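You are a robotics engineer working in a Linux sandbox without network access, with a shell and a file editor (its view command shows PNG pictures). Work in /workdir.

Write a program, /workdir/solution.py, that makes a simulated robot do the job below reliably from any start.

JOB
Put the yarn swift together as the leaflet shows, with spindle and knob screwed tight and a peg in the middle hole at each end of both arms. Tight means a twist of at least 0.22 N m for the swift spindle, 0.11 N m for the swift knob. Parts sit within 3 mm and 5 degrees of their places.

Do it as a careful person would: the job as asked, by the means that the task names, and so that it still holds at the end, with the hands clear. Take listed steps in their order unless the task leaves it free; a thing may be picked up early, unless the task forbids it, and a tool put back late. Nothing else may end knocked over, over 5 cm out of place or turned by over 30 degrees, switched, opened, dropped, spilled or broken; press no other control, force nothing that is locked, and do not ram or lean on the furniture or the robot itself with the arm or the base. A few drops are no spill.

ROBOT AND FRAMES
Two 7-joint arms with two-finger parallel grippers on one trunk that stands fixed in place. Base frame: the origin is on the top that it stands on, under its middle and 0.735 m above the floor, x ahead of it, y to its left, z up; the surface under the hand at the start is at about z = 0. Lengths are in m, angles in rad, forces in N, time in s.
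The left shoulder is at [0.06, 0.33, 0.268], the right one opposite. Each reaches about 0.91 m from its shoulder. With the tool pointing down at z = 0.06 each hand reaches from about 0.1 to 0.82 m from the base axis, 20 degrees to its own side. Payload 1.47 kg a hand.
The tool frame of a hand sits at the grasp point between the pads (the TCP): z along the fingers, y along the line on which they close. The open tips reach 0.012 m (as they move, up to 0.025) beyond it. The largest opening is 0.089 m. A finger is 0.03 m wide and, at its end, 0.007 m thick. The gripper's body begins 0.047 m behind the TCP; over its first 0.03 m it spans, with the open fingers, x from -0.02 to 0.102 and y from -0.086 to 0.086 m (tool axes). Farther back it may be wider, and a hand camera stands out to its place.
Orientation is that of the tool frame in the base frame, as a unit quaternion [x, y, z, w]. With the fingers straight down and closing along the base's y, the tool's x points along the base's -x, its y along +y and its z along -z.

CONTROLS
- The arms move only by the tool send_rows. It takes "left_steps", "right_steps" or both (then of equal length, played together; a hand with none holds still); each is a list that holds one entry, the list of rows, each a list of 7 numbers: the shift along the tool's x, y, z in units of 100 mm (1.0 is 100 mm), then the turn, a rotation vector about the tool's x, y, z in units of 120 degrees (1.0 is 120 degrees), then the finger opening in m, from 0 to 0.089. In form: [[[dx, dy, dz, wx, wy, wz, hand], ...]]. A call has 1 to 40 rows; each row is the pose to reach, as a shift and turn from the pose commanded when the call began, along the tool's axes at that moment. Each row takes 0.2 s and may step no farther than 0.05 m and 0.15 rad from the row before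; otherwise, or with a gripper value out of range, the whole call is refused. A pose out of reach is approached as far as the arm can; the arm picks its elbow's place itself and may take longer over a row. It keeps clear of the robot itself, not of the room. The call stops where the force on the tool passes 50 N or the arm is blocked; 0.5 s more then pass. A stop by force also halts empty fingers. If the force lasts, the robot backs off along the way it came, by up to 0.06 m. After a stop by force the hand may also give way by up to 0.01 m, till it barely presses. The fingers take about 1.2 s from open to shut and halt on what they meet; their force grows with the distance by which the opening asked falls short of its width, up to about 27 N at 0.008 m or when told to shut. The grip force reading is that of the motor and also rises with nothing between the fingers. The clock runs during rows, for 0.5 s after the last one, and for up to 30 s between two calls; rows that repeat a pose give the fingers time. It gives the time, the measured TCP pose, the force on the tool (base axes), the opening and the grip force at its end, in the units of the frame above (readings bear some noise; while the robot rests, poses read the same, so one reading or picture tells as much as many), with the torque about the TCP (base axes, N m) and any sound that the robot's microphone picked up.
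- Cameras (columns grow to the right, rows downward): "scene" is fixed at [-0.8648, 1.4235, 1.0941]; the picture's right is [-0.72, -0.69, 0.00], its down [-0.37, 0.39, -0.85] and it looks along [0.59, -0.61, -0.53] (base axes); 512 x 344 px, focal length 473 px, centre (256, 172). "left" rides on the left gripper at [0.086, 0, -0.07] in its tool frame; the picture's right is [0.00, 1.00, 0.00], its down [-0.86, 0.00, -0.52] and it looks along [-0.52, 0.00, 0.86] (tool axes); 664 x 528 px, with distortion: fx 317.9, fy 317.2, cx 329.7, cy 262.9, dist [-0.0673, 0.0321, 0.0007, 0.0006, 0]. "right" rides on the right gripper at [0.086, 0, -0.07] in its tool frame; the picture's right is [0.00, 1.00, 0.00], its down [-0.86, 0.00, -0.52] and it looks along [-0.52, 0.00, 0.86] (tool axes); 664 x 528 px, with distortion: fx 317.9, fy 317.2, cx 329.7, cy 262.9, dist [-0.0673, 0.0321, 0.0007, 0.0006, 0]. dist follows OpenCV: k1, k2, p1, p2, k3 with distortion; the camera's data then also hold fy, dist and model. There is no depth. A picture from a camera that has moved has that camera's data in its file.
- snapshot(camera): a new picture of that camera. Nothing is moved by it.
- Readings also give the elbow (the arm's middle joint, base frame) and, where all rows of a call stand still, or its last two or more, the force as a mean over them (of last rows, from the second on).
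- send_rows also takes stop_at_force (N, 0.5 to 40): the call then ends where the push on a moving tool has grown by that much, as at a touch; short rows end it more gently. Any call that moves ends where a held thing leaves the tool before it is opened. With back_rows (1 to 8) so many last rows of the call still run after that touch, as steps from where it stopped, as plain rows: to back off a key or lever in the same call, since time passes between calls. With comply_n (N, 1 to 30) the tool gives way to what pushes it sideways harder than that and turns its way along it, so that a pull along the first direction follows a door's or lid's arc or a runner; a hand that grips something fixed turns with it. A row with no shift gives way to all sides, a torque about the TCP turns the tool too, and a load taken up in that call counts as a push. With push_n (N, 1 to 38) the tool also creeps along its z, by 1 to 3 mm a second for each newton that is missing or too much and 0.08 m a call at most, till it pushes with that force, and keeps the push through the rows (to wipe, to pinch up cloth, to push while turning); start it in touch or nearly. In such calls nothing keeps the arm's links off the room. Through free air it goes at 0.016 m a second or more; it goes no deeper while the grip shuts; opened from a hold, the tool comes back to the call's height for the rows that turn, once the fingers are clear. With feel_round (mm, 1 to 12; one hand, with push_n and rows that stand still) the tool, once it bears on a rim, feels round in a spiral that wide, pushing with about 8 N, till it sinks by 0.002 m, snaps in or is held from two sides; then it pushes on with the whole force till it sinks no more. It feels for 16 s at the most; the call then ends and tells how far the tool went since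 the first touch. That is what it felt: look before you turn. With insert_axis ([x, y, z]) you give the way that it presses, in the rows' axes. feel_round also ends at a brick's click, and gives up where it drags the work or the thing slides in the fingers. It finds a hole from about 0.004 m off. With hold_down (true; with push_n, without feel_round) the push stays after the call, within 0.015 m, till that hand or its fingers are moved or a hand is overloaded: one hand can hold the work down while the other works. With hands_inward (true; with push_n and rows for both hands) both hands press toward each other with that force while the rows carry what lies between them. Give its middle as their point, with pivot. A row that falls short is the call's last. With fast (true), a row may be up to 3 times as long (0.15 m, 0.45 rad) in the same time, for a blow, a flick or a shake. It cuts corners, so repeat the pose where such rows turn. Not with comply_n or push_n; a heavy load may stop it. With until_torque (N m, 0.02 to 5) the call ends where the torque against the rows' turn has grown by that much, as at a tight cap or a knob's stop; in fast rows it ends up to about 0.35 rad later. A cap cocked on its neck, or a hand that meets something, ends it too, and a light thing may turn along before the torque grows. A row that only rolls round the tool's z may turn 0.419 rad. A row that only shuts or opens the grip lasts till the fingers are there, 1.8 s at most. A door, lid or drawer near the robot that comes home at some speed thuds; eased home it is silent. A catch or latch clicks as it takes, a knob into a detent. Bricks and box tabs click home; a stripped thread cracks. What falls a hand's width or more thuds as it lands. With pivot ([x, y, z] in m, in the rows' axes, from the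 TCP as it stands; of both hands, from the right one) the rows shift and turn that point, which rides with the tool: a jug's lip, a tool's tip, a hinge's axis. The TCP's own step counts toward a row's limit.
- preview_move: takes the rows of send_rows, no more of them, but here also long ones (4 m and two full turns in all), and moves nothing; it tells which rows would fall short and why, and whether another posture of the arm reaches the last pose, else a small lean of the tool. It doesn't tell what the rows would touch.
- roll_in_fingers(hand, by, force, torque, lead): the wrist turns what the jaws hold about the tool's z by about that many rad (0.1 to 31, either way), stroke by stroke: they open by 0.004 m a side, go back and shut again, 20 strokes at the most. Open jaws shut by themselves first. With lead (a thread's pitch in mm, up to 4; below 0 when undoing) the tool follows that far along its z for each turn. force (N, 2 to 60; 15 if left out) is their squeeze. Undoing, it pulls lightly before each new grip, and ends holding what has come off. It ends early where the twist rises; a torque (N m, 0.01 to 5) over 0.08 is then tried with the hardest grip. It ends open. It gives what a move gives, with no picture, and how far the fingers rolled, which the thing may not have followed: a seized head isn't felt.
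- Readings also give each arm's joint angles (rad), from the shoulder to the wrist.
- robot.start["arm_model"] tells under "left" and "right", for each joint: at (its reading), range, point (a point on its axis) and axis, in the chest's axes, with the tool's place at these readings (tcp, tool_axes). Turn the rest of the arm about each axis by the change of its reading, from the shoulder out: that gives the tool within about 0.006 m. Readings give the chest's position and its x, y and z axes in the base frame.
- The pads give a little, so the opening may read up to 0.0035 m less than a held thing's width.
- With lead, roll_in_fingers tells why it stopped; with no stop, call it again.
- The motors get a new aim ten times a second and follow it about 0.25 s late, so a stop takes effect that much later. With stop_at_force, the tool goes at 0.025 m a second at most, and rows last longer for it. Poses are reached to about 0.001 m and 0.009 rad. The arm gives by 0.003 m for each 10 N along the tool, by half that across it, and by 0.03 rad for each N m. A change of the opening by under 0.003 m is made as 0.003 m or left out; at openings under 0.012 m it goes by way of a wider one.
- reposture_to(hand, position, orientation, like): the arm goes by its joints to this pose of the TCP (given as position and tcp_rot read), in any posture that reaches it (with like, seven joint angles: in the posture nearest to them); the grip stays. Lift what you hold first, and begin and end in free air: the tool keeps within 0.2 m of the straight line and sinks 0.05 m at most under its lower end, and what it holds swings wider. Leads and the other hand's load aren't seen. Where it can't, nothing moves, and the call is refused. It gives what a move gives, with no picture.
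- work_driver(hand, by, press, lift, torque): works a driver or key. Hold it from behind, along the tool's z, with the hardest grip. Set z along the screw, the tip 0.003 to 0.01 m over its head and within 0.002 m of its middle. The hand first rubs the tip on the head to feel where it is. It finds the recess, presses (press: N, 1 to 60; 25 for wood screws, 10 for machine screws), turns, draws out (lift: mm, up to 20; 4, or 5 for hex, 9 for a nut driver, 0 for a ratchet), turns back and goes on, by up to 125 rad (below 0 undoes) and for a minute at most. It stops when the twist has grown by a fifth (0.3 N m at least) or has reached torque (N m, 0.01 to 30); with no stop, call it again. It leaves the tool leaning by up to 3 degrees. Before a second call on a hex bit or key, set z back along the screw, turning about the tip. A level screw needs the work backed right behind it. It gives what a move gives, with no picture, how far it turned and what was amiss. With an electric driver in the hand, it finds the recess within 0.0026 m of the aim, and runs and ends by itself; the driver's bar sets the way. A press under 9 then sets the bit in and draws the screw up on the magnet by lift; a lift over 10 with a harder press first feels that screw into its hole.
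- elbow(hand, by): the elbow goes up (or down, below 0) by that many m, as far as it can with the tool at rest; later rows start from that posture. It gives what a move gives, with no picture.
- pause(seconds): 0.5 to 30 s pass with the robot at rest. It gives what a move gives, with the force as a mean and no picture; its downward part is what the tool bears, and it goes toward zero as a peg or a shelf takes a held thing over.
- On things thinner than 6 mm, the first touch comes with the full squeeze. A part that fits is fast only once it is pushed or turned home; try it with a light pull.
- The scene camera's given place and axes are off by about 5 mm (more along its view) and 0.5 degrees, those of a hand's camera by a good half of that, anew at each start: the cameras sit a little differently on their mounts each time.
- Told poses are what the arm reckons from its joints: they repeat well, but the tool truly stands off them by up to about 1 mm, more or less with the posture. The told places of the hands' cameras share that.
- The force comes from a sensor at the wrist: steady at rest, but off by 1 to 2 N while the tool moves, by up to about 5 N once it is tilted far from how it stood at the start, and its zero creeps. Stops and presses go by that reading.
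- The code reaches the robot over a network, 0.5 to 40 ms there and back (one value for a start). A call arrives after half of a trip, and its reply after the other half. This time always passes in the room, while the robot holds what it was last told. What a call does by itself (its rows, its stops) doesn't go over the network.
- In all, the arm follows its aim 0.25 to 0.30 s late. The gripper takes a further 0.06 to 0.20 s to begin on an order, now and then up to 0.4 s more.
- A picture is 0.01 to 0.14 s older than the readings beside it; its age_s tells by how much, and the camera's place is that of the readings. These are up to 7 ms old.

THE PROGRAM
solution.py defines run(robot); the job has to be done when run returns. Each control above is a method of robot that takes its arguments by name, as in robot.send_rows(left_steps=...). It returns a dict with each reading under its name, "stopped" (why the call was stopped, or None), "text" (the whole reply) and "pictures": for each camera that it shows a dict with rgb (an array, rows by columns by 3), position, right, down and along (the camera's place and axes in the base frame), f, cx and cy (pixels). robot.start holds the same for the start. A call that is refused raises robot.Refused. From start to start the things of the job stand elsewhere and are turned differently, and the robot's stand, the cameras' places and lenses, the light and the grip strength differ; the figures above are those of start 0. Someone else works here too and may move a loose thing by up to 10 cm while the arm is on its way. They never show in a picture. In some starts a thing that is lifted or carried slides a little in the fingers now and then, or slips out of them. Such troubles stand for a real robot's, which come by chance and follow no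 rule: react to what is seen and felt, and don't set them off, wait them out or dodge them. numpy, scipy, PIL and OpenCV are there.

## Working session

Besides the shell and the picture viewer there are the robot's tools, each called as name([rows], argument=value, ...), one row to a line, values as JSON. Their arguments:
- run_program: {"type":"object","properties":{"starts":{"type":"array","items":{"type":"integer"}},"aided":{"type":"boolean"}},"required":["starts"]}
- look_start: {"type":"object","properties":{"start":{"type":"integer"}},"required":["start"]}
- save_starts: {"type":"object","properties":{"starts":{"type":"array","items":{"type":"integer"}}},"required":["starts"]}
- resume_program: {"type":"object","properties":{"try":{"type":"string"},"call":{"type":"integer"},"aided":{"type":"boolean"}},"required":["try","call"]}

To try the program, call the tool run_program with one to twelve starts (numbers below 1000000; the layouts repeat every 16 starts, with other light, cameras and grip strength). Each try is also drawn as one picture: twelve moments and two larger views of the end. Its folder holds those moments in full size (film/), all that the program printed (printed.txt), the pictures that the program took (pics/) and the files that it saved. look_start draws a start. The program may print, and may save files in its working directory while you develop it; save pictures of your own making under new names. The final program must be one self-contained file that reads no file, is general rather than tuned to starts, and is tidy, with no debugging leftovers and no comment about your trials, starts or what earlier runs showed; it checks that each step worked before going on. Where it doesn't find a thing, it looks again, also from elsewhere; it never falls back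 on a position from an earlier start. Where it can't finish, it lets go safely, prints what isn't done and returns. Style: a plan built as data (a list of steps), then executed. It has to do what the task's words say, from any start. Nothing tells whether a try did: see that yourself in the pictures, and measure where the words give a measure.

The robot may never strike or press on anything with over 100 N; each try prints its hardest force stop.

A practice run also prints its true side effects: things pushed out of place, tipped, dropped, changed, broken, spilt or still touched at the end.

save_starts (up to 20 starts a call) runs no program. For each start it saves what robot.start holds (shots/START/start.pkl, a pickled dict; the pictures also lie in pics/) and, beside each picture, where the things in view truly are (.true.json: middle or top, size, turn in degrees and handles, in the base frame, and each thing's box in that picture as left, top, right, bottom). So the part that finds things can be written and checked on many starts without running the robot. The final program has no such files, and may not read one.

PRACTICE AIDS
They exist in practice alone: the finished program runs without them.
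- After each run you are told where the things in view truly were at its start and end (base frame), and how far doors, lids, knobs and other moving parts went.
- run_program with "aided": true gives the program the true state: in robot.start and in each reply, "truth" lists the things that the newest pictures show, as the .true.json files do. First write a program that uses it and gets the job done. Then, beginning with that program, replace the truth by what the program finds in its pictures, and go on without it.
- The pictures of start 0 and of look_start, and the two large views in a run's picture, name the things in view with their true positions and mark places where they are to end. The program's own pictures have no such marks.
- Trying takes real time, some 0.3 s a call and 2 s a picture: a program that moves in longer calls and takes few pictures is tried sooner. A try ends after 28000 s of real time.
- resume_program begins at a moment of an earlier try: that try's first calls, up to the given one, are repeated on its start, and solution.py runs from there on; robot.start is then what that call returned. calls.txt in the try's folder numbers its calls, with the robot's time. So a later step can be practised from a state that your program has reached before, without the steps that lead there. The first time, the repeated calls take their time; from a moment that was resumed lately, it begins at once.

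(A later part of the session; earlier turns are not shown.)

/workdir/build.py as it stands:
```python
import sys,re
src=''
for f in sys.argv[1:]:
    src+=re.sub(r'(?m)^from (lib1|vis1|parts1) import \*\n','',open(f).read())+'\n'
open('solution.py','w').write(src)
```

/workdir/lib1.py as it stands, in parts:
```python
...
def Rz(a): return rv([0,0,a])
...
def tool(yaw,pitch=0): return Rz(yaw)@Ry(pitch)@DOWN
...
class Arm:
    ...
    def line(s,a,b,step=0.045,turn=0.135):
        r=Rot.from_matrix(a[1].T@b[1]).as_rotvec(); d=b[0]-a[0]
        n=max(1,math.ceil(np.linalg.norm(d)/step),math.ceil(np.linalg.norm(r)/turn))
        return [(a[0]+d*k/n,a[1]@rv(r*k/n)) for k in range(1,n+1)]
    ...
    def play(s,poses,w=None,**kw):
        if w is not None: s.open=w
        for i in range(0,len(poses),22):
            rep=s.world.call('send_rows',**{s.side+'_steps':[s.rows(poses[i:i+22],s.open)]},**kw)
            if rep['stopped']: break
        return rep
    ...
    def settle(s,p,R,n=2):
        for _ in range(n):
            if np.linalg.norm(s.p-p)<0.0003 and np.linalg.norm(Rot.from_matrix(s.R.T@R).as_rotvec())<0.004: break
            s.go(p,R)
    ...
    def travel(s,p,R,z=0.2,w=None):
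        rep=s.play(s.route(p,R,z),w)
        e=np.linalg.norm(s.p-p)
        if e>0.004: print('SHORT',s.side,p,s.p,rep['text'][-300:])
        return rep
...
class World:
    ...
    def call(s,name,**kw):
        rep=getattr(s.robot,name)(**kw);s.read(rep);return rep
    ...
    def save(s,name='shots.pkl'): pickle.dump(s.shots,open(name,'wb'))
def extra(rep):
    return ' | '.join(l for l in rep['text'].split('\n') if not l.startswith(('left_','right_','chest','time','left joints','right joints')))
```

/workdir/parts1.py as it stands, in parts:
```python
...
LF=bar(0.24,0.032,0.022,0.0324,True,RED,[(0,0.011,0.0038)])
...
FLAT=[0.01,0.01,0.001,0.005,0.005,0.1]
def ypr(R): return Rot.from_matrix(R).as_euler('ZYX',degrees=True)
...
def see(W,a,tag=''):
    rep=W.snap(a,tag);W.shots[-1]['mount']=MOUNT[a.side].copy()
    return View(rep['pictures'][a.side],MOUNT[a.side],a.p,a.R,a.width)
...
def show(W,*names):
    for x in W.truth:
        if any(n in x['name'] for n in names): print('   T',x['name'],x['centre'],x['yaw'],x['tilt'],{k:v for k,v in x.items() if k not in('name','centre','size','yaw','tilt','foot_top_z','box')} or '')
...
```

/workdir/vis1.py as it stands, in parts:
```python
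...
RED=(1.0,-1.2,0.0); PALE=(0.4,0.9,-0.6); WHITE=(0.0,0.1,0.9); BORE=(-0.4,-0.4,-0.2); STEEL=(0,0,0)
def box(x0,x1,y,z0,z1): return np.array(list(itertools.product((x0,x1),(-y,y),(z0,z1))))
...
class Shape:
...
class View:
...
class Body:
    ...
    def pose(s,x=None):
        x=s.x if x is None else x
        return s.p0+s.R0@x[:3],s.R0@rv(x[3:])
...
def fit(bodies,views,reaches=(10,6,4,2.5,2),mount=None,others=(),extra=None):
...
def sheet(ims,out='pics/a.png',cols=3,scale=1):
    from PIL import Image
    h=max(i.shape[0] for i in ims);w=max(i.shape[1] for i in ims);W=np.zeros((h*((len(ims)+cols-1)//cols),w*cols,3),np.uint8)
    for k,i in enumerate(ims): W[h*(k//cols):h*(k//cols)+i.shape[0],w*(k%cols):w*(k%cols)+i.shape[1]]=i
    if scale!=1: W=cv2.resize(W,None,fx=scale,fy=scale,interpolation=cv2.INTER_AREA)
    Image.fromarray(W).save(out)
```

View /workdir/pics/a.png

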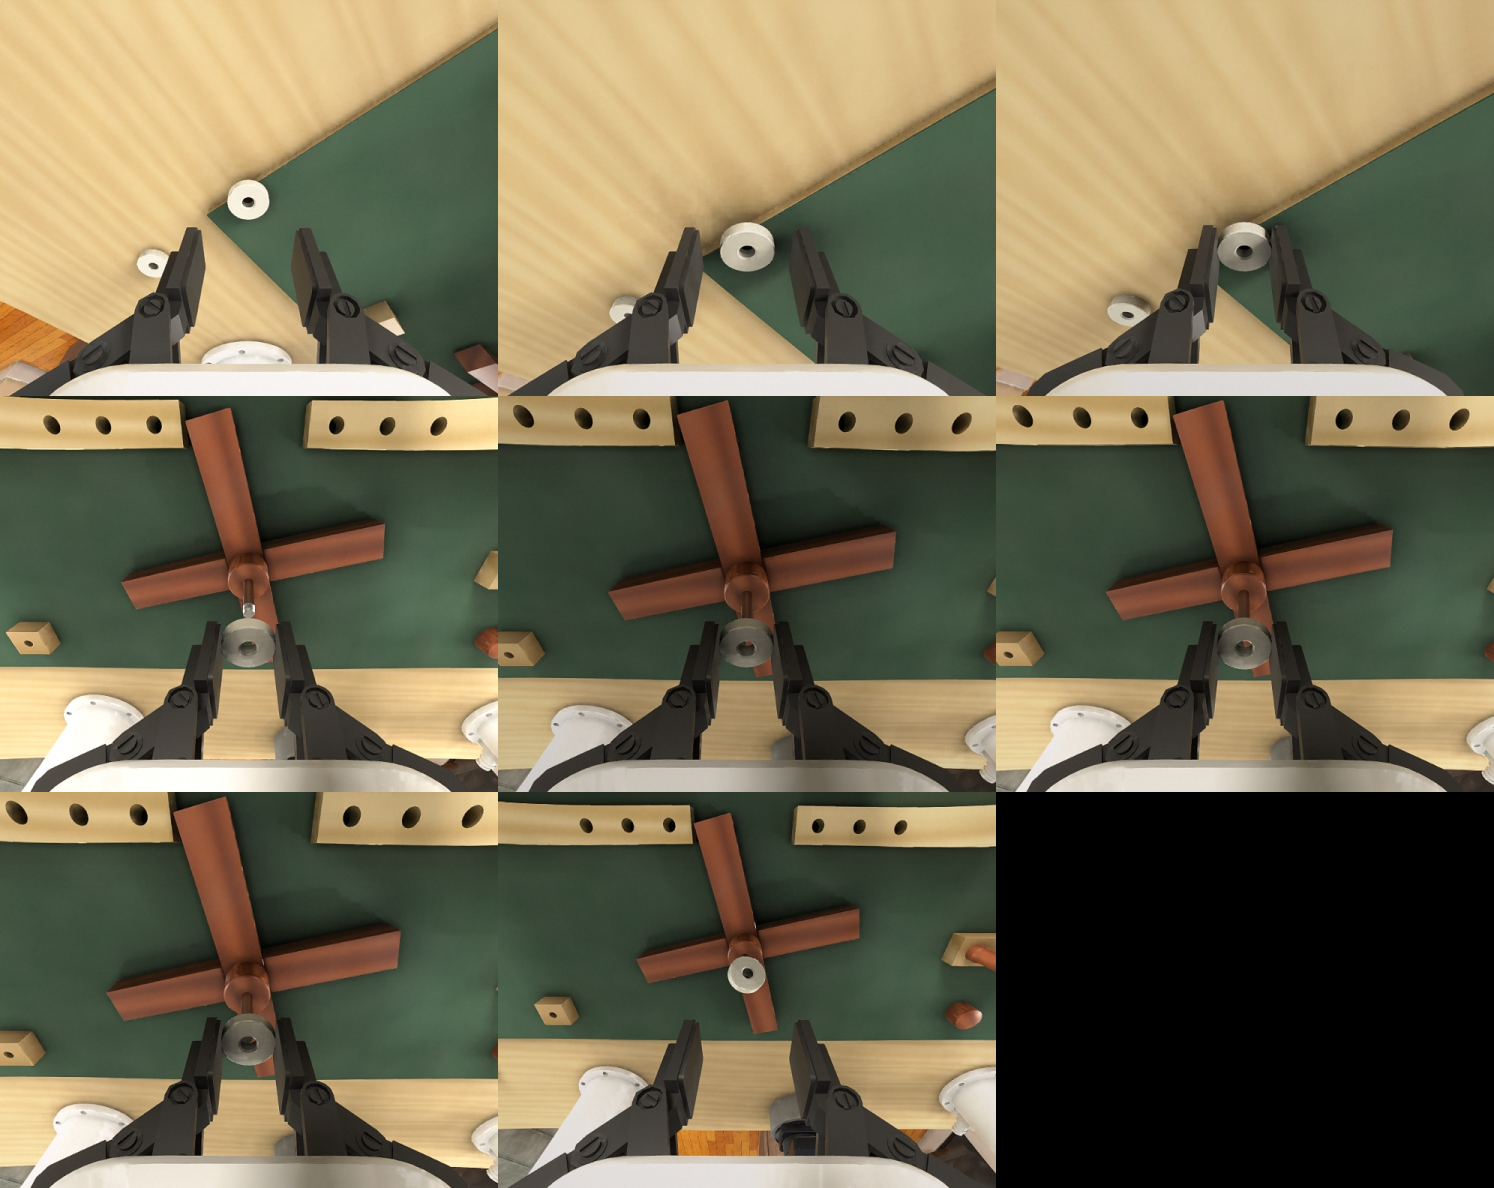

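```bash
cd /workdir && sed -n 158,182p runs/011_start8/calls.txt | tr '\n' ';'; cat > e7.py <<'EOF'
def run(robot):
    W=World(robot);L=W.L;R=W.R
    try: go(W,L,R)
    finally: W.save()
def go(W,L,R):
    L.open=0;Rm=tool(np.pi*0);c=np.array([0.343,0.097,0.0]);g=c+[0,0,0.129]
    print(L.p,ypr(L.R))
    L.go(g+[0,0,0.01],Rm)
    for ax in ([0,0,0],[0.0003,0,0],[0,0.0003,0],[0,-0.0006,0],[0,0,-0.001]):
        p0=L.p.copy();o=[]
        for k in range(6):
            W.call('send_rows',left_steps=[[[*map(float,L.R.T@np.array(ax)/0.1),0,0,0,0.0]]]);o.append(np.round((L.p-p0)*1e4).astype(int).tolist())
        print(ax,o,L.q)
    for o in [(1.8,0),(0,1.8),(-1.8,0),(0,-1.8),(2.5,1)]:
        s=g+np.array([*o,0])/1000
        L.go(s,Rm);L.settle(s,Rm)
        rep=L.go(s-[0,0,0.008],Rm,step=0.001,stop_at_force=2);print('touch',o,np.round((L.p-g)*1000,1),L.force,rep['stopped'] is not None)
        s=L.p.copy()
        if rep['stopped']:
          for r in (0.0008,0.0016,0.0024):
            P=[(np.array([s[0]+r*np.cos(t),s[1]+r*np.sin(t),L.p[2]]),Rm) for t in np.linspace(0,2*np.pi,11)]
            rep=L.play(P,push_n=2.5);print('  circ',r,np.round((L.p-g)*1000,1),L.force,extra(rep)[:150])
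            if L.p[2]<s[2]-0.003: break
        see(W,L);show(W,'spindle');print([ (x['centre'],x['tilt']) for x in W.truth if 'ring' in x['name'] and x['centre'][2]>0.05])
        L.go([L.p[0],L.p[1],g[2]],Rm,step=0.004)
EOF
python3 build.py lib1.py vis1.py parts1.py e7.py
```

```text
158 234.4 s snapshot;159 236.0 s send_rows;160 236.0 s snapshot;161 237.2 s send_rows;162 237.2 s snapshot;163 242.2 s send_rows;164 243.7 s send_rows;165 244.5 s send_rows;166 244.5 s snapshot;167 245.5 s send_rows;168 246.2 s send_rows;169 247.0 s send_rows;170 247.0 s snapshot;171 248.4 s send_rows;172 248.4 s snapshot;173 253.3 s send_rows;174 254.9 s send_rows;175 254.9 s snapshot;176 256.0 s send_rows;177 256.0 s snapshot;178 256.8 s send_rows;179 257.6 s send_rows;180 258.3 s send_rows;181 259.6 s send_rows;182 260.4 s send_rows;
```

resume_program(try="011_start8", call=175, aided=true)

```text
start 8: the program ran to its end; ended at 339 s after 72 calls; force stops 0; side effects: swift ring1 is still touched; picture: runs/012_start8/film.png
truly, at the start (base frame, m): upper swift foot middle [0.358, 0.443, 0.02], turned 113.0 degrees; bearing ring middle [0.111, 0.545, 0.004], turned -33.0 degrees; bearing ring middle [0.226, 0.554, 0.013], turned -36.0 degrees; swift arm middle [0.455, 0.345, 0.018], turned -90.0 degrees; swift arm middle [0.455, -0.145, 0.018], turned -90.0 degrees; swift peg middle [0.34, -0.16, 0.062], turned -90.0 degrees; swift peg middle [0.34, -0.208, 0.062], turned -90.0 degrees; swift peg middle [0.34, -0.256, 0.062], turned -90.0 degrees; swift peg middle [0.34, -0.304, 0.062], turned -90.0 degrees; swift spindle middle [0.268, 0.196, 0.026], turned -7.0 degrees; swift knob middle [0.245, -0.2, 0.021], turned -90.0 degrees; yarn swift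 leaflet middle [0.609, 0.208, 0.133], turned -91.0 degrees; lower swift foot middle [0.34, 0.1, 0.02], turned -90.0 degrees; green work board middle [0.34, 0.1, 0.014], turned -90.0 degrees
truly, at the end (base frame, m): upper swift foot middle [0.345, 0.099, 0.02], turned 13.0 degrees; bearing ring middle [0.111, 0.545, 0.004], turned -33.0 degrees; bearing ring middle [0.345, 0.1, 0.108], turned 91.0 degrees; swift arm middle [0.455, 0.345, 0.018], turned -90.0 degrees; swift arm middle [0.455, -0.145, 0.018], turned -90.0 degrees; swift peg middle [0.34, -0.16, 0.062], turned -90.0 degrees; swift peg middle [0.34, -0.208, 0.062], turned -90.0 degrees; swift peg middle [0.34, -0.256, 0.062], turned -90.0 degrees; swift peg middle [0.34, -0.304, 0.062], turned -90.0 degrees; swift spindle middle [0.345, 0.099, 0.057], turned 70.0 degrees; swift knob middle [0.245, -0.2, 0.021], turned -90.0 degrees; lower swift foot middle [0.345, 0.099, 0.02], turned -77.0 degrees; green work board middle [0.34, 0.1, 0.014], turned -90.0 degrees; yarn swift leaflet middle [0.609, 0.208, 0.133], turned -91.0 degrees
[0.3438 0.0968 0.1495] [  -0.2295   -0.3435 -179.8847]
[0, 0, 0] [[-1, 0, 0], [-1, -1, 0], [-1, 0, 0], [-1, -1, 0], [0, 0, 0], [-1, 0, 0]] [ 0.358 -0.23   0.332  2.548  0.101  0.81  -2.525]
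[0.0003, 0, 0] [[0, 0, 0], [0, 0, 0], [14, -5, -3], [13, -5, -2], [13, -6, -2], [13, -5, -2]] [ 0.356 -0.225  0.332  2.545  0.099  0.808 -2.525]
[0, 0.0003, 0] [[9, 7, -3], [9, 7, -3], [9, 7, -3], [4, 16, -3], [3, 15, -3], [3, 15, -3]] [ 0.356 -0.227  0.328  2.546  0.099  0.808 -2.529]
[0, -0.0006, 0] [[0, 0, 0], [6, -9, 11], [6, -9, 11], [3, -24, 10], [4, -23, 11], [8, -31, 9]] [ 0.358 -0.22   0.333  2.538  0.096  0.812 -2.522]
[0, 0, -0.001] [[1, 1, -11], [-1, 0, -21], [-2, 0, -34], [-1, 1, -43], [-2, 0, -56], [-1, 1, -66]] [ 0.356 -0.206  0.335  2.546  0.094  0.787 -2.519]
touch (1.8, 0) [ 1.4  0.1 -6. ] [ 0.7 -1.  -0.3] True
  circ 0.0008 [  1.9   0.1 -15.7] [-0.2 -0.4 -0.6] 
   T swift spindle [0.345, 0.098, 0.057] 70.0 0 
[([0.345, 0.098, 0.092], 1)]
touch (0, 1.8) [ 0.6  1.4 -4.9] [ 1.1 -1.   0. ] True
  circ 0.0008 [ 0.7  0.5 -6. ] [ 1.5 -2.6  1.6] 
  circ 0.0016 [ 1.8  2.1 -7.6] [-1.5 -2.6  0.4] 
  circ 0.0024 [  1.8   1.5 -13.8] [-2.5 -0.5  0.5] 
   T swift spindle [0.344, 0.099, 0.057] 70.0 0 
[([0.345, 0.099, 0.094], 1)]
touch (-1.8, 0) [-1.7  0.  -4.3] [ 0.3 -0.4  0.2] True
  circ 0.0008 [-1.2 -0.2 -4.3] [-0.4 -0.7  2.9] 
  circ 0.0016 [-0.1 -0.5 -4.2] [ 0.1 -1.3  2.6] 
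  circ 0.0024 [ 0.9  1.1 -5. ] [ 0.7 -1.3  0.9] 
   T swift spindle [0.346, 0.1, 0.057] 70.0 0 
[([0.344, 0.099, 0.103], 3)]
touch (0, -1.8) [ 0.5 -1.9 -4.5] [ 0.3 -0.2  0.2] True
  circ 0.0008 [ 1.1 -2.  -4.2] [-0.2 -0.7  1. ] 
  circ 0.0016 [ 1.7 -2.7 -4.2] [-0.2 -1.4  3. ] 
  circ 0.0024 [ 2.6 -1.9 -4.1] [-0.3 -0.9  1.3] 
   T swift spindle [0.345, 0.099, 0.057] 70.0 0 
[([0.346, 0.096, 0.104], 4)]
touch (2.5, 1) [ 2.2  1.7 -8.4] [ 0.3 -0.4  0. ] False
   T swift spindle [0.345, 0.099, 0.057] 70.0 0 
[([0.345, 0.099, 0.099], 3)]
```

```bash
cd /workdir && grep -v '^   T lower' runs/008_start8/printed.txt | grep -v '^grip' | cut -c1-250 | head -42
cat > t5.py <<'EOF'
from parts1 import *
import sys,time
for run in ['010_start0','010_start3','010_start9','010_start12','009_start15']:
    S=pickle.load(open(f'runs/{run}/shots.pkl','rb'))
    T={}
    for s in S:
        for x in s['truth'] or []:
            if 'lower' in x['name']: c=x['centre']
    for side in ('left','right'):
      for sel in ([0,1,2,3,4,5,6],[0,2,3,4,5],[1,2,3,4,5,6]):
        m=np.zeros(6);t0=time.time()
        V=[View(s['pic'],m,s['p'],s['R'],s['w']) for s in S if s['side']==side and s['tag']=='cal']
        V=[V[i] for i in sel]
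        b=Body(LF,[c[0],c[1],0.009],Rz(-np.pi/2),FLAT);r=fit([b],V,(14,10,8,6,4,3,2,2),m)
        print(run,side,np.round(m*1000,1),'good %.2f res %.2f'%(r['good'].mean(),r['res'][r['good']].std()),np.round((b.pose()[0]-[c[0],c[1],0.009])*1000,1),np.round(ypr(b.pose()[1]),2),'%.1fs'%(time.time()-t0))
EOF
python3 t5.py
```

```text
roll [0.3414 0.0963 0.0638] w 0.0337 F [-3.9  0.8  7.1] T [0.06 0.18 0.03] t 110.4 
-4.796300051032919 -0.0020000000000000018 [-0.141 -0.037  0.841  2.616  0.052  0.553 -2.4  ]
   T swift spindle [0.344, 0.098, 0.062] -161.0 1 
roll [0.3423 0.0964 0.064 ] w 0.0337 F [-2.6  0.5  7.9] T [0.06 0.03 0.03] t 128.4 
-4.80439084507934 -0.0012999999999999956 [-0.063 -0.031  0.759  2.613  0.044  0.557 -2.398]
   T swift spindle [0.343, 0.097, 0.061] -76.0 0 
roll [0.3404 0.0965 0.0622] w 0.0341 F [-5.6 -1.  10.4] T [0.01 0.24 0.02] t 146.6 
-4.793860981275768 -0.0014000000000000054 [ 0.073 -0.03   0.627  2.621  0.031  0.543 -2.379]
   T swift spindle [0.343, 0.098, 0.06] 9.0 0 
roll [0.3418 0.0965 0.0618] w 0.0341 F [-3.1  0.2  8.1] T [0.   0.04 0.01] t 162.8 
-4.798803347414436 -0.000999999999999994 [ 0.152 -0.021  0.543  2.618  0.024  0.545 -2.375]
   T swift spindle [0.344, 0.098, 0.059] 94.0 0 
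roll [0.342  0.0965 0.0603] w 0.0337 F [-0.3  2.2  9.4] T [0.13 0.14 0.04] t 180.8 
-4.794080891578282 -0.0015999999999999973 [ 0.204 -0.017  0.489  2.62   0.017  0.538 -2.367]
   T swift spindle [0.343, 0.097, 0.058] 179.0 0 
roll [0.3415 0.0966 0.0599] w 0.0332 F [-4.6  0.6  8. ] T [0.12 0.14 0.02] t 199.0 
-4.792477100710851 -0.0010999999999999968 [ 0.241 -0.016  0.452  2.62   0.019  0.538 -2.374]
   T swift spindle [0.343, 0.097, 0.057] -96.0 0 
roll [0.3416 0.0963 0.0585] w 0.0332 F [-0.4 -0.7 -0.4] T [ 0.1  -0.08 -0.01] t 215.7 stopped in row 10 (left hand): the torque grew by the amount asked; the commanded pose is now the measured one
-3.404101136483104 -0.0014999999999999944 [ 0.255 -0.009  0.44   2.618  0.005  0.536 -0.965]
   T swift spindle [0.342, 0.098, 0.057] 74.0 0 
inch [0.3421 0.0954 0.0582] w 0.0337 F [-4.1  2.5 11.1] T [0.17 0.17 0.18] t 217.3 
-0.03585602509997177
inch [0.3421 0.0952 0.058 ] w 0.0337 F [-5.8  0.2 12.9] T [0.16 0.31 0.3 ] t 218.9 
-0.044934366722464425
inch [0.3421 0.0951 0.0577] w 0.0341 F [-4.7 -0.5 10.2] T [0.1  0.22 0.25] t 220.4 
-0.05384066041633595
inch [0.3424 0.0951 0.0571] w 0.0341 F [-5.3 -0.2 11.7] T [0.12 0.21 0.24] t 222.0 
-0.04895008418849667
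inch [0.3423 0.0949 0.0567] w 0.0341 F [-5.8  0.  12.2] T [0.16 0.1  0.25] t 223.5 
-0.05499469440494309
inch [0.3425 0.0947 0.0565] w 0.0341 F [-5.3 -0.1 11.6] T [0.13 0.17 0.18] t 225.1 
-0.04761018624140867
inch [0.3426 0.0947 0.056 ] w 0.0337 F [-5.7  0.5 12.7] T [0.12 0.13 0.12] t 226.6 
-0.05619872626967304
inch [0.3426 0.0946 0.0555] w 0.0337 F [-5.8  0.1 12.5] T [0.12 0.13 0.2 ] t 228.2 
-0.049176620239794744
inch [0.3426 0.0945 0.0551] w 0.0332 F [-4.1  0.1 10.6] T [0.23 0.22 0.25] t 229.7 
-0.039231559226449164
inch [0.3428 0.0947 0.0552] w 0.0337 F [-4.1  0.9 12.5] T [0.17 0.16 0.43] t 231.3 
-0.04913099863603598
inch [0.3429 0.0947 0.0552] w 0.0337 F [-3.9  0.8 12.5] T [0.16 0.18 0.41] t 232.8 
010_start0 left [  1.5  -4.1  -5.  -11.3  -0.8  -1.5] good 0.77 res 0.49 [-0.1  0.2 -0.1] [-90.06   0.05   0.18] 0.2s
010_start0 left [ 1.5 -3.9 -5.  -9.7 -0.9 -0.4] good 0.75 res 0.49 [-0.1  0.2 -0.1] [-90.14  -0.01   0.12] 0.2s
010_start0 left [  1.5  -4.1  -5.  -11.2  -1.2  -1.8] good 0.80 res 0.52 [-0.1  0.2 -0.1] [-90.07   0.02   0.2 ] 0.2s
010_start0 right [ 1.4 -0.5  1.6 -1.8  1.7 -1. ] good 0.76 res 0.51 [-0.1  0.3  0.1] [-90.08   0.01   0.24] 0.2s
010_start0 right [ 0.9 -0.2  1.3 -0.5  5.1  2.4] good 0.76 res 0.51 [-0.   0.4 -0. ] [-90.26  -0.13   0.01] 0.2s
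010_start0 right [ 1.9 -0.4  1.8 -1.7 -1.4 -2.6] good 0.77 res 0.47 [-0.   0.3  0. ] [-90.07  -0.05   0.25] 0.2s
010_start3 left [ 0.4 -2.1 -3.9  1.2 -0.2 -0.9] good 0.75 res 0.54 [-0.3 -0.3 -0.1] [-89.9   -0.04   0.21] 0.2s
010_start3 left [ 0.4 -3.8 -4.1 -5.2 -0.9 -1.8] good 0.67 res 0.50 [-0.2 -0.3 -0.1] [-89.9    0.     0.19] 0.2s
010_start3 left [ 0.6 -3.4 -4.1 -3.2 -1.4 -1.9] good 0.73 res 0.47 [-0.3 -0.3 -0.1] [-89.92  -0.     0.13] 0.2s
010_start3 right [ 0.7 -4.7  0.8 -3.1  0.6  0.2] good 0.77 res 0.51 [-0.1 -0.1  0.1] [-90.04  -0.01   0.03] 0.2s
010_start3 right [ 0.9 -4.6  0.8 -3.  -0.1 -0.1] good 0.69 res 0.54 [-0.  -0.   0.2] [-90.08  -0.03   0.09] 0.2s
010_start3 right [ 0.7 -4.7  0.7 -3.1  1.   0.5] good 0.79 res 0.50 [-0.1 -0.1  0.2] [-90.04   0.02  -0.04] 0.2s
010_start9 left [-1.   2.4  1.7 -6.7  3.3  1.2] good 0.88 res 0.50 [ 0.4 -0.1  0.1] [-89.82  -0.1   -0.29] 0.2s
010_start9 left [-1.   2.2  1.7 -7.6  2.8  1.7] good 0.88 res 0.49 [ 0.4 -0.1  0. ] [-89.85  -0.12  -0.35] 0.2s
010_start9 left [-0.9  2.5  1.7 -5.9  2.7  1.8] good 0.88 res 0.49 [ 0.4 -0.1  0. ] [-89.87  -0.1   -0.31] 0.2s
010_start9 right [ 0.9 -0.5 -3.1 -3.6 -7.8 -4.2] good 0.78 res 0.50 [ 0.   0.2 -0.1] [-89.88  -0.1   -0.22] 0.2s
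010_start9 right [ 0.8 -0.5 -2.8 -3.5 -7.  -3.7] good 0.77 res 0.51 [ 0.1  0.4 -0.1] [-89.89  -0.09  -0.12] 0.2s
010_start9 right [ 0.7 -0.5 -2.8 -3.  -6.  -3.4] good 0.81 res 0.52 [ 0.1  0.1 -0.1] [-89.87  -0.02  -0.08] 0.2s
010_start12 left [-1.  -0.1 -1.6 -6.5 -5.2 -2.1] good 0.79 res 0.53 [-1.   0.1 -0.2] [-90.25   0.12  -0.21] 0.2s
010_start12 left [-0.9  0.8 -1.6 -1.  -6.  -3.5] good 0.81 res 0.53 [-0.9  0.  -0.1] [-90.16   0.18  -0.13] 0.2s
010_start12 left [-1.2 -0.1 -1.6 -6.8 -3.9 -0.8] good 0.83 res 0.53 [-0.9  0.1 -0.1] [-90.26   0.23  -0.1 ] 0.2s
010_start12 right [-2.  -0.9 -3.7 -4.8 -1.6 -0.3] good 0.88 res 0.50 [ 0.4 -0.2 -0.2] [-90.01  -0.02   0.15] 0.2s
010_start12 right [-1.9 -1.2 -4.1 -6.6 -2.6 -0.7] good 0.85 res 0.50 [ 0.3 -0.1 -0.2] [-90.01  -0.05  -0.11] 0.1s
010_start12 right [-2.  -0.7 -3.6 -3.9 -1.4  0. ] good 0.86 res 0.50 [ 0.4 -0.2 -0.2] [-90.02  -0.01   0.13] 0.2s
009_start15 left [ 1.6 -2.1  2.4 -5.6  1.5 -1.4] good 0.80 res 0.45 [ 0.1 -0.   0.3] [-89.9   -0.09   0.11] 0.2s
009_start15 left [ 1.8 -2.3  2.1 -6.9 -0.  -2.3] good 0.79 res 0.52 [ 0.2 -0.1  0.3] [-89.85  -0.03   0.19] 0.2s
009_start15 left [ 1.7 -2.1  2.4 -5.4  1.1 -1.2] good 0.82 res 0.45 [0.1 0.  0.3] [-89.94  -0.12   0.1 ] 0.2s
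009_start15 right [-2.8 -5.2  0.7 -7.7 -7.2 -0.8] good 0.83 res 0.54 [-1.   0.   0.1] [-90.38   0.01  -0.13] 0.2s
009_start15 right [-3.5 -4.7  0.4 -4.8 -2.6  0.2] good 0.80 res 0.48 [-0.9 -0.   0.2] [-90.38  -0.1   -0.15] 0.2s
009_start15 right [-2.7 -5.2  0.7 -8.1 -8.5 -2.4] good 0.87 res 0.55 [-1.   0.1  0.2] [-90.32  -0.02  -0.15] 0.2s
```

```bash
cd /workdir && cat > t6.py <<'EOF'
from parts1 import *
import sys,time
def bbox(x0,x1,y,z0,z1,b):
    out=[]
    for sx,x in ((1,x0),(-1,x1)):
        for sy in (-1,1):
            for sz,z in ((1,z0),(-1,z1)):
                out+=[(x+sx*b*i,sy*(y-b*j),z+sz*b*k) for i,j,k in ((0,1,1),(1,0,1),(1,1,0),(0.29,0.29,1),(1,0.29,0.29),(0.29,1,0.29))]
    return np.array(out)
def bar2(L,w,h,notch,up,paint,holes,b):
    z0,z1=(0,h/2) if up else (h/2,h)
    return Shape([(bbox(-L/2,-notch/2,w/2,0,h,b),paint),(bbox(notch/2,L/2,w/2,0,h,b),paint),(bbox(-L/2,L/2,w/2,z0,z1,b),paint)],holes)
D=[]
for run in ['010_start0','010_start3','010_start9','010_start12','009_start15']:
    S=pickle.load(open(f'runs/{run}/shots.pkl','rb'))
    for s in S:
        for x in s['truth'] or []:
            if 'lower' in x['name']: c=x['centre']
    for side in ('left','right'): D.append((c,[s for s in S if s['side']==side and s['tag']=='cal']))
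for b,w,L,sh in [(1e-5,0.032,0.24,0),(0.001,0.032,0.24,0),(0.002,0.032,0.24,0),(0.003,0.032,0.24,0),(0.002,0.0316,0.24,0),(0.002,0.0324,0.24,0),(0.002,0.032,0.2394,0),(0.002,0.032,0.2406,0),(0.002,0.032,0.24,0.5),(0.002,0.032,0.24,-0.5)]:
    G=[];M=[]
    for c,S in D:
        m=np.zeros(6);V=[View(s['pic'],m,s['p'],s['R'],s['w']) for s in S]
        for v in V: v.K[:2,2]+=sh
        B=Body(bar2(L,w,0.022,0.0324,True,RED,[(0,0.011,0.0038)],b),[c[0],c[1],0.009],Rz(-np.pi/2),FLAT);r=fit([B],V,(14,10,8,6,4,3,2,2),m)
        G.append((r['good'].mean(),r['res'][r['good']].std(),r['res'][r['good']].mean(),np.median(np.abs(r['res'])),B.pose()[0][2]*1000));M.append(m*1000)
    print(b,w,L,sh,np.round(np.mean(G,0),3),np.round(np.mean(M,0),1),np.round(np.std(M,0),1))
c,S=D[0];m=np.zeros(6);V=[View(s['pic'],m,s['p'],s['R'],s['w']) for s in S]
B=Body(bar2(0.24,0.032,0.022,0.0324,True,RED,[(0,0.011,0.0038)],0.002),[c[0],c[1],0.009],Rz(-np.pi/2),FLAT);r=fit([B],V,(14,10,8,6,4,3,2,2),m)
ims=[];i=0
for s in r['sets']:
    J,off,st,v,k,uv,N,C,P=s;res=r['res'][i:i+len(off)];i+=len(off)
    im=cv2.resize(v.img.clip(0,255).astype(np.uint8),None,fx=1.5,fy=1.5)
    for u,n,e,t in zip(uv,N,res,st):
        cv2.line(im,tuple((u*1.5).astype(int)),tuple(((u+n*e*8)*1.5).astype(int)),(0,255,255) if t>4 else (255,0,255),1)
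    ims.append(im[:600,150:900])
sheet(ims[2:6],cols=2)
EOF
python3 t6.py
```

```text
1e-05 0.032 0.24 0 [ 0.802  0.509 -0.064  0.389  9.002] [-0.  -1.8 -1.  -5.  -1.5 -1. ] [1.5 2.2 2.6 3.2 3.5 1.3]
0.001 0.032 0.24 0 [0.863 0.473 0.024 0.35  9.039] [-0.3 -1.1  0.  -1.9 -0.4 -0.3] [1.4 2.3 2.5 2.3 3.2 1.4]
0.002 0.032 0.24 0 [0.838 0.47  0.107 0.35  9.08 ] [-0.4 -0.5  1.6  1.5 -0.1  0.1] [1.4 2.3 2.5 2.4 3.6 1.6]
0.003 0.032 0.24 0 [0.768 0.517 0.085 0.431 9.143] [-0.5  0.3  3.5  6.4 -0.3  0.4] [1.5 2.3 2.9 4.4 4.6 2.6]
0.002 0.0316 0.24 0 [0.786 0.49  0.076 0.39  9.16 ] [-0.4  0.   3.4  4.9  0.2  0.4] [1.3 2.2 2.5 2.5 3.3 1.3]
0.002 0.0324 0.24 0 [0.861 0.424 0.055 0.295 9.046] [-0.4 -0.7  0.7  0.2 -0.3 -0.2] [1.5 2.3 2.5 2.1 3.4 1.8]
0.002 0.032 0.2394 0 [0.848 0.468 0.1   0.339 9.089] [-0.4 -0.5  1.8  1.7 -0.1 -0. ] [1.4 2.4 2.5 2.4 3.7 1.7]
0.002 0.032 0.2406 0 [0.825 0.477 0.096 0.363 9.077] [-0.4 -0.6  1.5  1.3  0.   0.2] [1.4 2.4 2.5 2.3 3.6 1.6]
0.002 0.032 0.24 0.5 [0.838 0.474 0.104 0.358 9.078] [-0.3 -0.5  1.6  0.2  0.9  0.7] [1.4 2.3 2.5 2.4 3.7 1.7]
0.002 0.032 0.24 -0.5 [0.838 0.468 0.11  0.35  9.082] [-0.5 -0.6  1.6  2.8 -1.2 -0.5] [1.4 2.3 2.6 2.3 3.6 1.6]
```

View /workdir/pics/a.png

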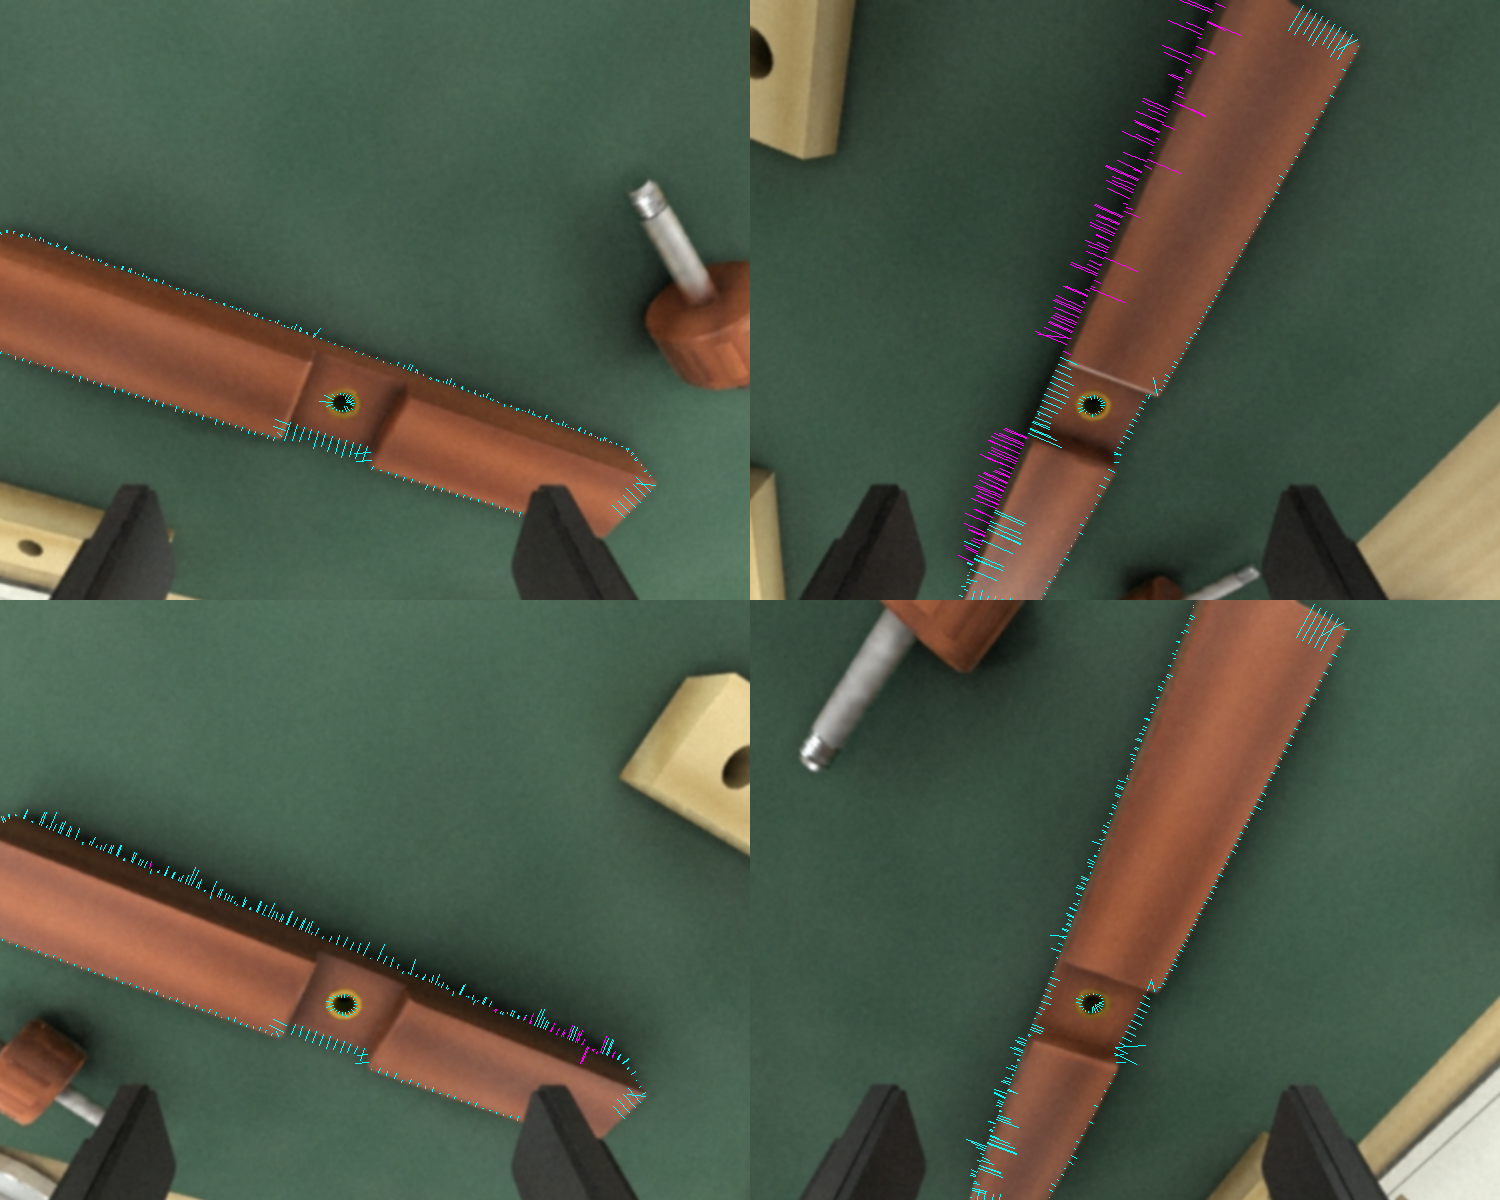

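```bash
cd /workdir && cat > t7.py <<'EOF'
from parts1 import *
S=pickle.load(open('runs/010_start12/shots.pkl','rb'));S2=pickle.load(open('runs/011_start8/shots.pkl','rb'))
def crop(s,u,v,r=70,k=3.5): return cv2.resize((255*(s['pic']['rgb'][max(v-r,0):v+r,max(u-r,0):u+r]/255.)**0.7).astype(np.uint8),None,fx=k,fy=k,interpolation=cv2.INTER_CUBIC)
sheet([crop(S[6],130,290),crop(S[6],335,260),crop(S[7],90,160),crop(S[15],450,80),crop(S[15],530,70),crop(S[28],540,130),crop(S[30],330,200,40,6),crop(S2[4],330,290,60,4),crop(S2[2],332,330,50,4.9)],cols=3)
EOF
python3 t7.py
```

```text
(no output)
```

View /workdir/pics/a.png

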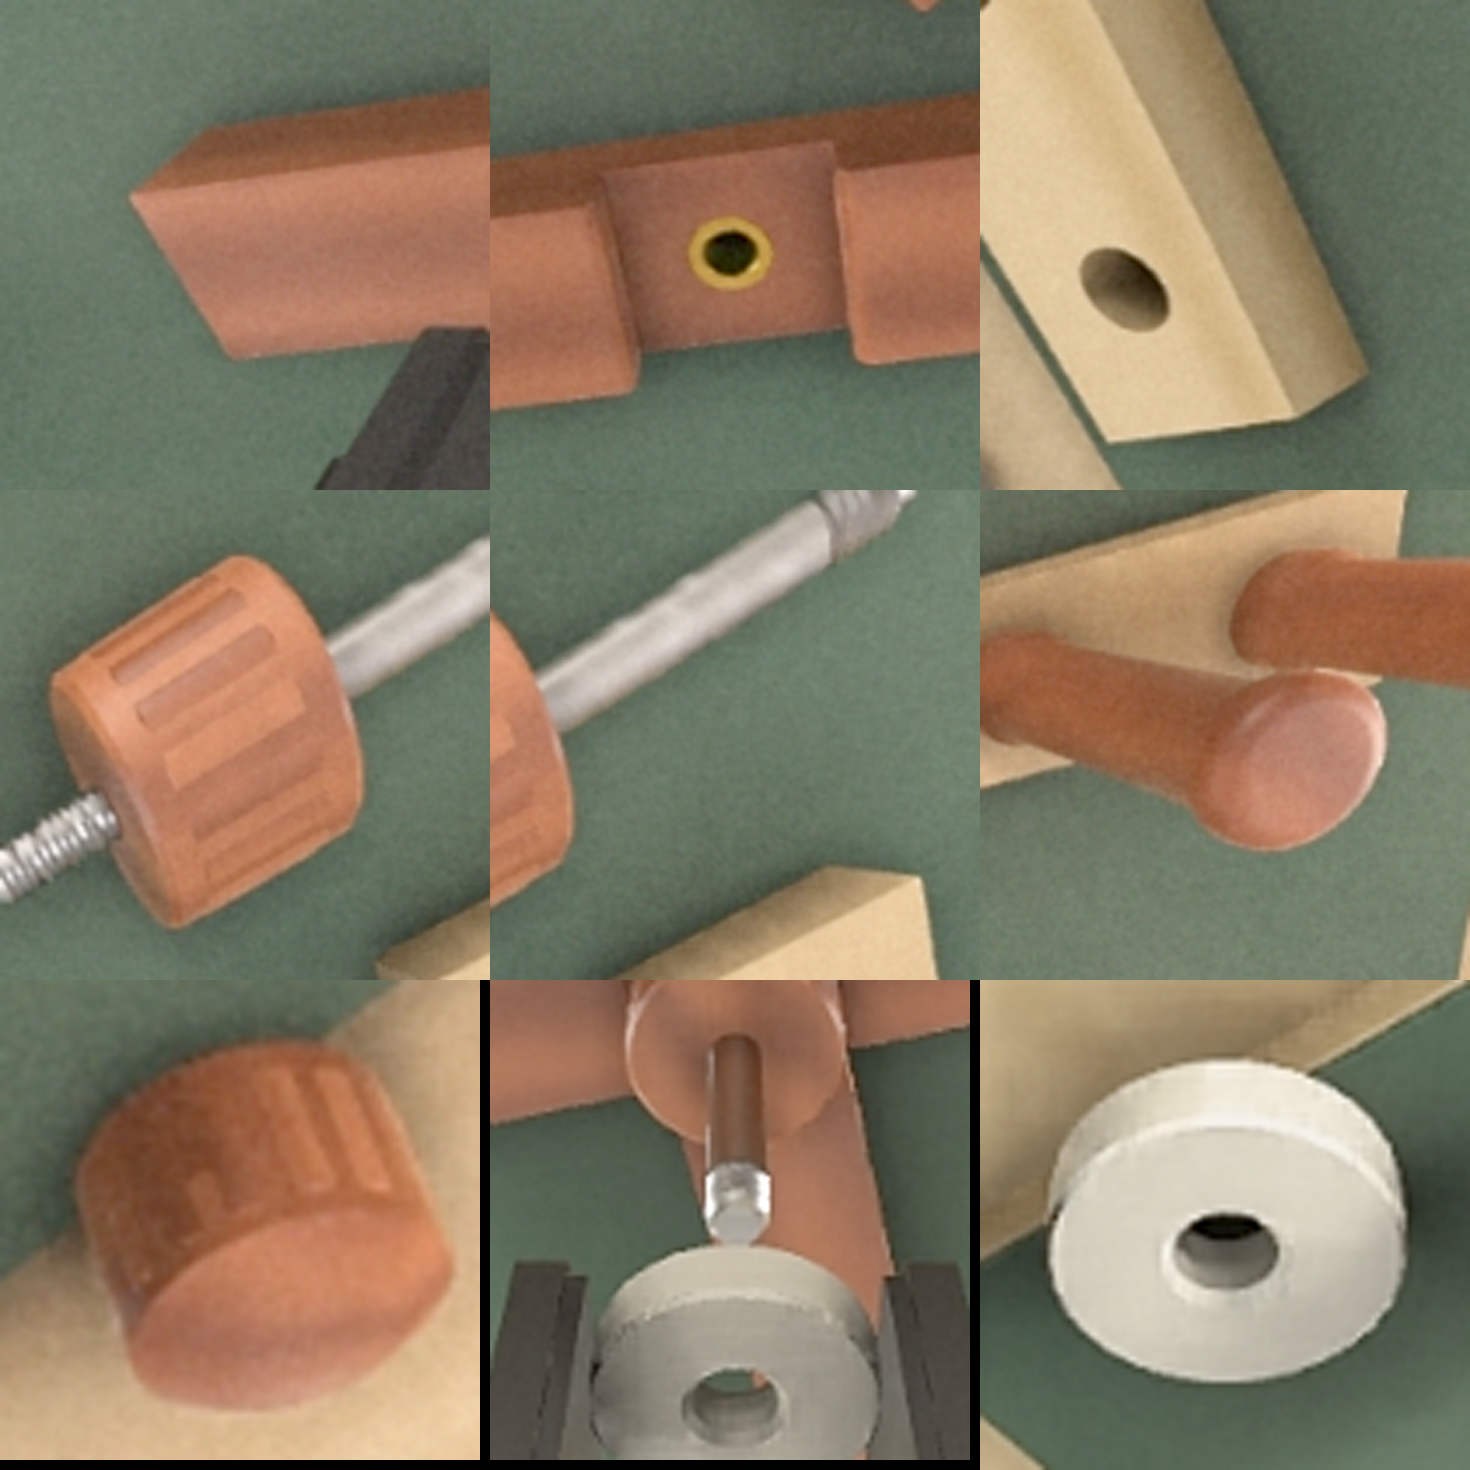

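```bash
cd /workdir && cat > t6.py <<'EOF'
from parts1 import *
import sys,time
def prism(prof,w): return np.array([(x,y,z) for x,z in prof for y in (-w/2,w/2)])
def foot(L,w,h,n,c,he,xt,hr):
    half=[(n/2,0),(n/2,h-c),(n/2+c,h),(xt,h),(L/2,he),(L/2,0)]
    return Shape([(prism(half,w),RED),(prism([(-x,z) for x,z in half],w),RED),(box(-L/2,L/2,w/2,0,h/2),RED)],[(0,h/2,hr)])
D=[]
for run in ['010_start0','010_start3','010_start9','010_start12','009_start15']:
    S=pickle.load(open(f'runs/{run}/shots.pkl','rb'))
    for s in S:
        for x in s['truth'] or []:
            if 'lower' in x['name']: c=x['centre']
    for side in ('left','right'): D.append((c,[s for s in S if s['side']==side and s['tag']=='cal']))
def ev(par):
    G=[];M=[];A=[]
    for c,S in D:
        m=np.zeros(6);V=[View(s['pic'],m,s['p'],s['R'],s['w']) for s in S]
        B=Body(foot(*par),[c[0],c[1],0.009],Rz(-np.pi/2),FLAT);r=fit([B],V,(14,10,8,6,4,3,2,2),m)
        G.append((r['good'].mean(),r['res'][r['good']].std(),r['res'][r['good']].mean(),np.median(np.abs(r['res'])),B.pose()[0][2]*1000));M.append(m*1000)
        A.append(np.column_stack([np.vstack([s[8] for s in r['sets']]),r['res'],r['st']]))
    print(par,np.round(np.mean(G,0),3),np.round(np.mean(M,0),1),np.round(np.std(M,0),1))
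    A=np.vstack(A);A=A[A[:,4]>4];x=np.abs(A[:,0]);y=np.abs(A[:,1]);z=A[:,2]
    f=lambda k:'%.2f(%.2f)'%(np.median(A[k,3]),np.median(np.abs(A[k,3]-np.median(A[k,3]))))
    print('  top',[f((z>0.012)&(x>a)&(x<a+0.02)&(y>0.0155)) for a in (0.018,0.038,0.058,0.078,0.098)],'bot',f((z<0.001)&(y>0.0155)),'endtop',f((x>0.119)&(z>0.012)&(y<0.015)),'endbot',f((x>0.119)&(z<0.001)&(y<0.015)),'floor',f((x<0.014)&(y>0.0155)&(z>0.01)),'hole',f((x<0.005)&(y<0.005)))
for par in [(0.24,0.032,0.022,0.0324,0.0015,0.022,0.08,0.0033),(0.24,0.032,0.022,0.0324,0.0015,0.020,0.018,0.0033),(0.24,0.032,0.022,0.0324,0.0015,0.018,0.06,0.0033),(0.24,0.032,0.022,0.0324,0.0015,0.018,0.11,0.0033)]: ev(par)
EOF
python3 t6.py
```

```text
(0.24, 0.032, 0.022, 0.0324, 0.0015, 0.022, 0.08, 0.0033) [0.771 0.498 0.011 0.4   9.004] [-0.1 -1.6 -0.9 -4.3 -1.4 -1. ] [1.5 2.1 2.5 4.3 3.3 1.5]
  top ['-0.09(0.34)', '-0.06(0.31)', '-0.07(0.34)', '-0.07(0.32)', '-0.16(0.37)'] bot -0.20(0.30) endtop 0.03(0.28) endbot nan(nan) floor 0.26(0.31) hole 0.56(0.38)
(0.24, 0.032, 0.022, 0.0324, 0.0015, 0.02, 0.018, 0.0033) [ 0.8    0.483 -0.04   0.366  9.083] [-0.1 -1.7  0.8 -2.8 -1.  -0.8] [1.4 2.4 2.5 2.4 2.9 0.9]
  top ['-0.53(0.45)', '-0.34(0.39)', '-0.19(0.36)', '-0.01(0.31)', '0.12(0.28)'] bot -0.13(0.24) endtop 0.22(0.23) endbot nan(nan) floor -0.18(0.37) hole 0.49(0.47)
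(0.24, 0.032, 0.022, 0.0324, 0.0015, 0.018, 0.06, 0.0033) [ 0.734  0.528 -0.016  0.47   9.08 ] [-0.2 -1.8  0.7 -3.3 -0.7 -0.5] [1.4 2.5 2.5 2.8 3.6 1.2]
  top ['-0.61(0.53)', '-0.58(0.55)', '-0.41(0.45)', '0.18(0.39)', '0.84(0.49)'] bot -0.08(0.24) endtop 1.35(0.91) endbot nan(nan) floor -0.19(0.42) hole 0.47(0.54)
(0.24, 0.032, 0.022, 0.0324, 0.0015, 0.018, 0.11, 0.0033) [ 0.73   0.494 -0.003  0.419  9.013] [-0.1 -2.1 -0.7 -5.5 -1.1 -0.7] [1.5 2.4 2.9 1.9 3.7 1.2]
  top ['-0.21(0.35)', '-0.20(0.35)', '-0.22(0.37)', '-0.22(0.39)', '-0.13(0.48)'] bot -0.13(0.26) endtop 2.04(0.68) endbot nan(nan) floor 0.12(0.33) hole 0.52(0.44)
numpy/_core/fromnumeric.py:3860: RuntimeWarning: Mean of empty slice.
  return _methods._mean(a, axis=axis, dtype=dtype,
numpy/_core/_methods.py:144: RuntimeWarning: invalid value encountered in scalar divide
  ret = ret.dtype.type(ret / rcount)
```

```bash
cd /workdir && cat > e8.py <<'EOF'
def run(robot):
    W=World(robot);L=W.L;R=W.R;rng=np.random.default_rng(0)
    R.travel(R.base+[0.42*np.cos(-1.4),0.42*np.sin(-1.4),0.33],tool(-1.4-np.pi),0.33)
    def rel(*ds): W.call('send_rows',left_steps=[[[*map(float,L.R.T@np.array(d)/0.1),0,0,0,0.089] for d in ds]])
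    for c in ([0.3,0.2,0.15],[0.3,-0.12,0.17]):
        L.travel(np.array(c),tool(np.pi/2),0.25)
        for name in 'CABD':
            E=[];p0=L.p.copy();cum=np.zeros(3)
            for k in range(7):
                d=np.append(rng.normal(0,0.01,2),0);g=p0+d;e=[]
                rel(g-L.p if name!='C' else d-cum,g-L.p if name!='C' else d-cum);cum=d;e.append((L.p-g)[:2])
                for it in range(0 if name=='C' else 2):
                    c=g-L.p
                    if name=='A': rel(c*0.6)
                    if name=='B': rel(c+[0.003,0.003,0.003],c+[0.0015,0.0015,0.0015],c,c)
                    if name=='D': rel(c+[0.003,0.003,0.003],c+[0.0015,0.0015,0.0015],c*(it>0),c*(it>0))
                    e.append((L.p-g)[:2])
                if name!='C':
                    rel([0,0,-0.001],[0,0,-0.002],[0,0,-0.003],[0,0,-0.004]);e.append((L.p-g)[:2])
                E.append(e)
            E=np.array(E)*1000
            print(name,'rms',np.round(np.sqrt((E**2).mean(0)),2).tolist(),'sd',np.round(E.std(0),2).tolist())
EOF
python3 build.py lib1.py e8.py
```

```text
(no output)
```

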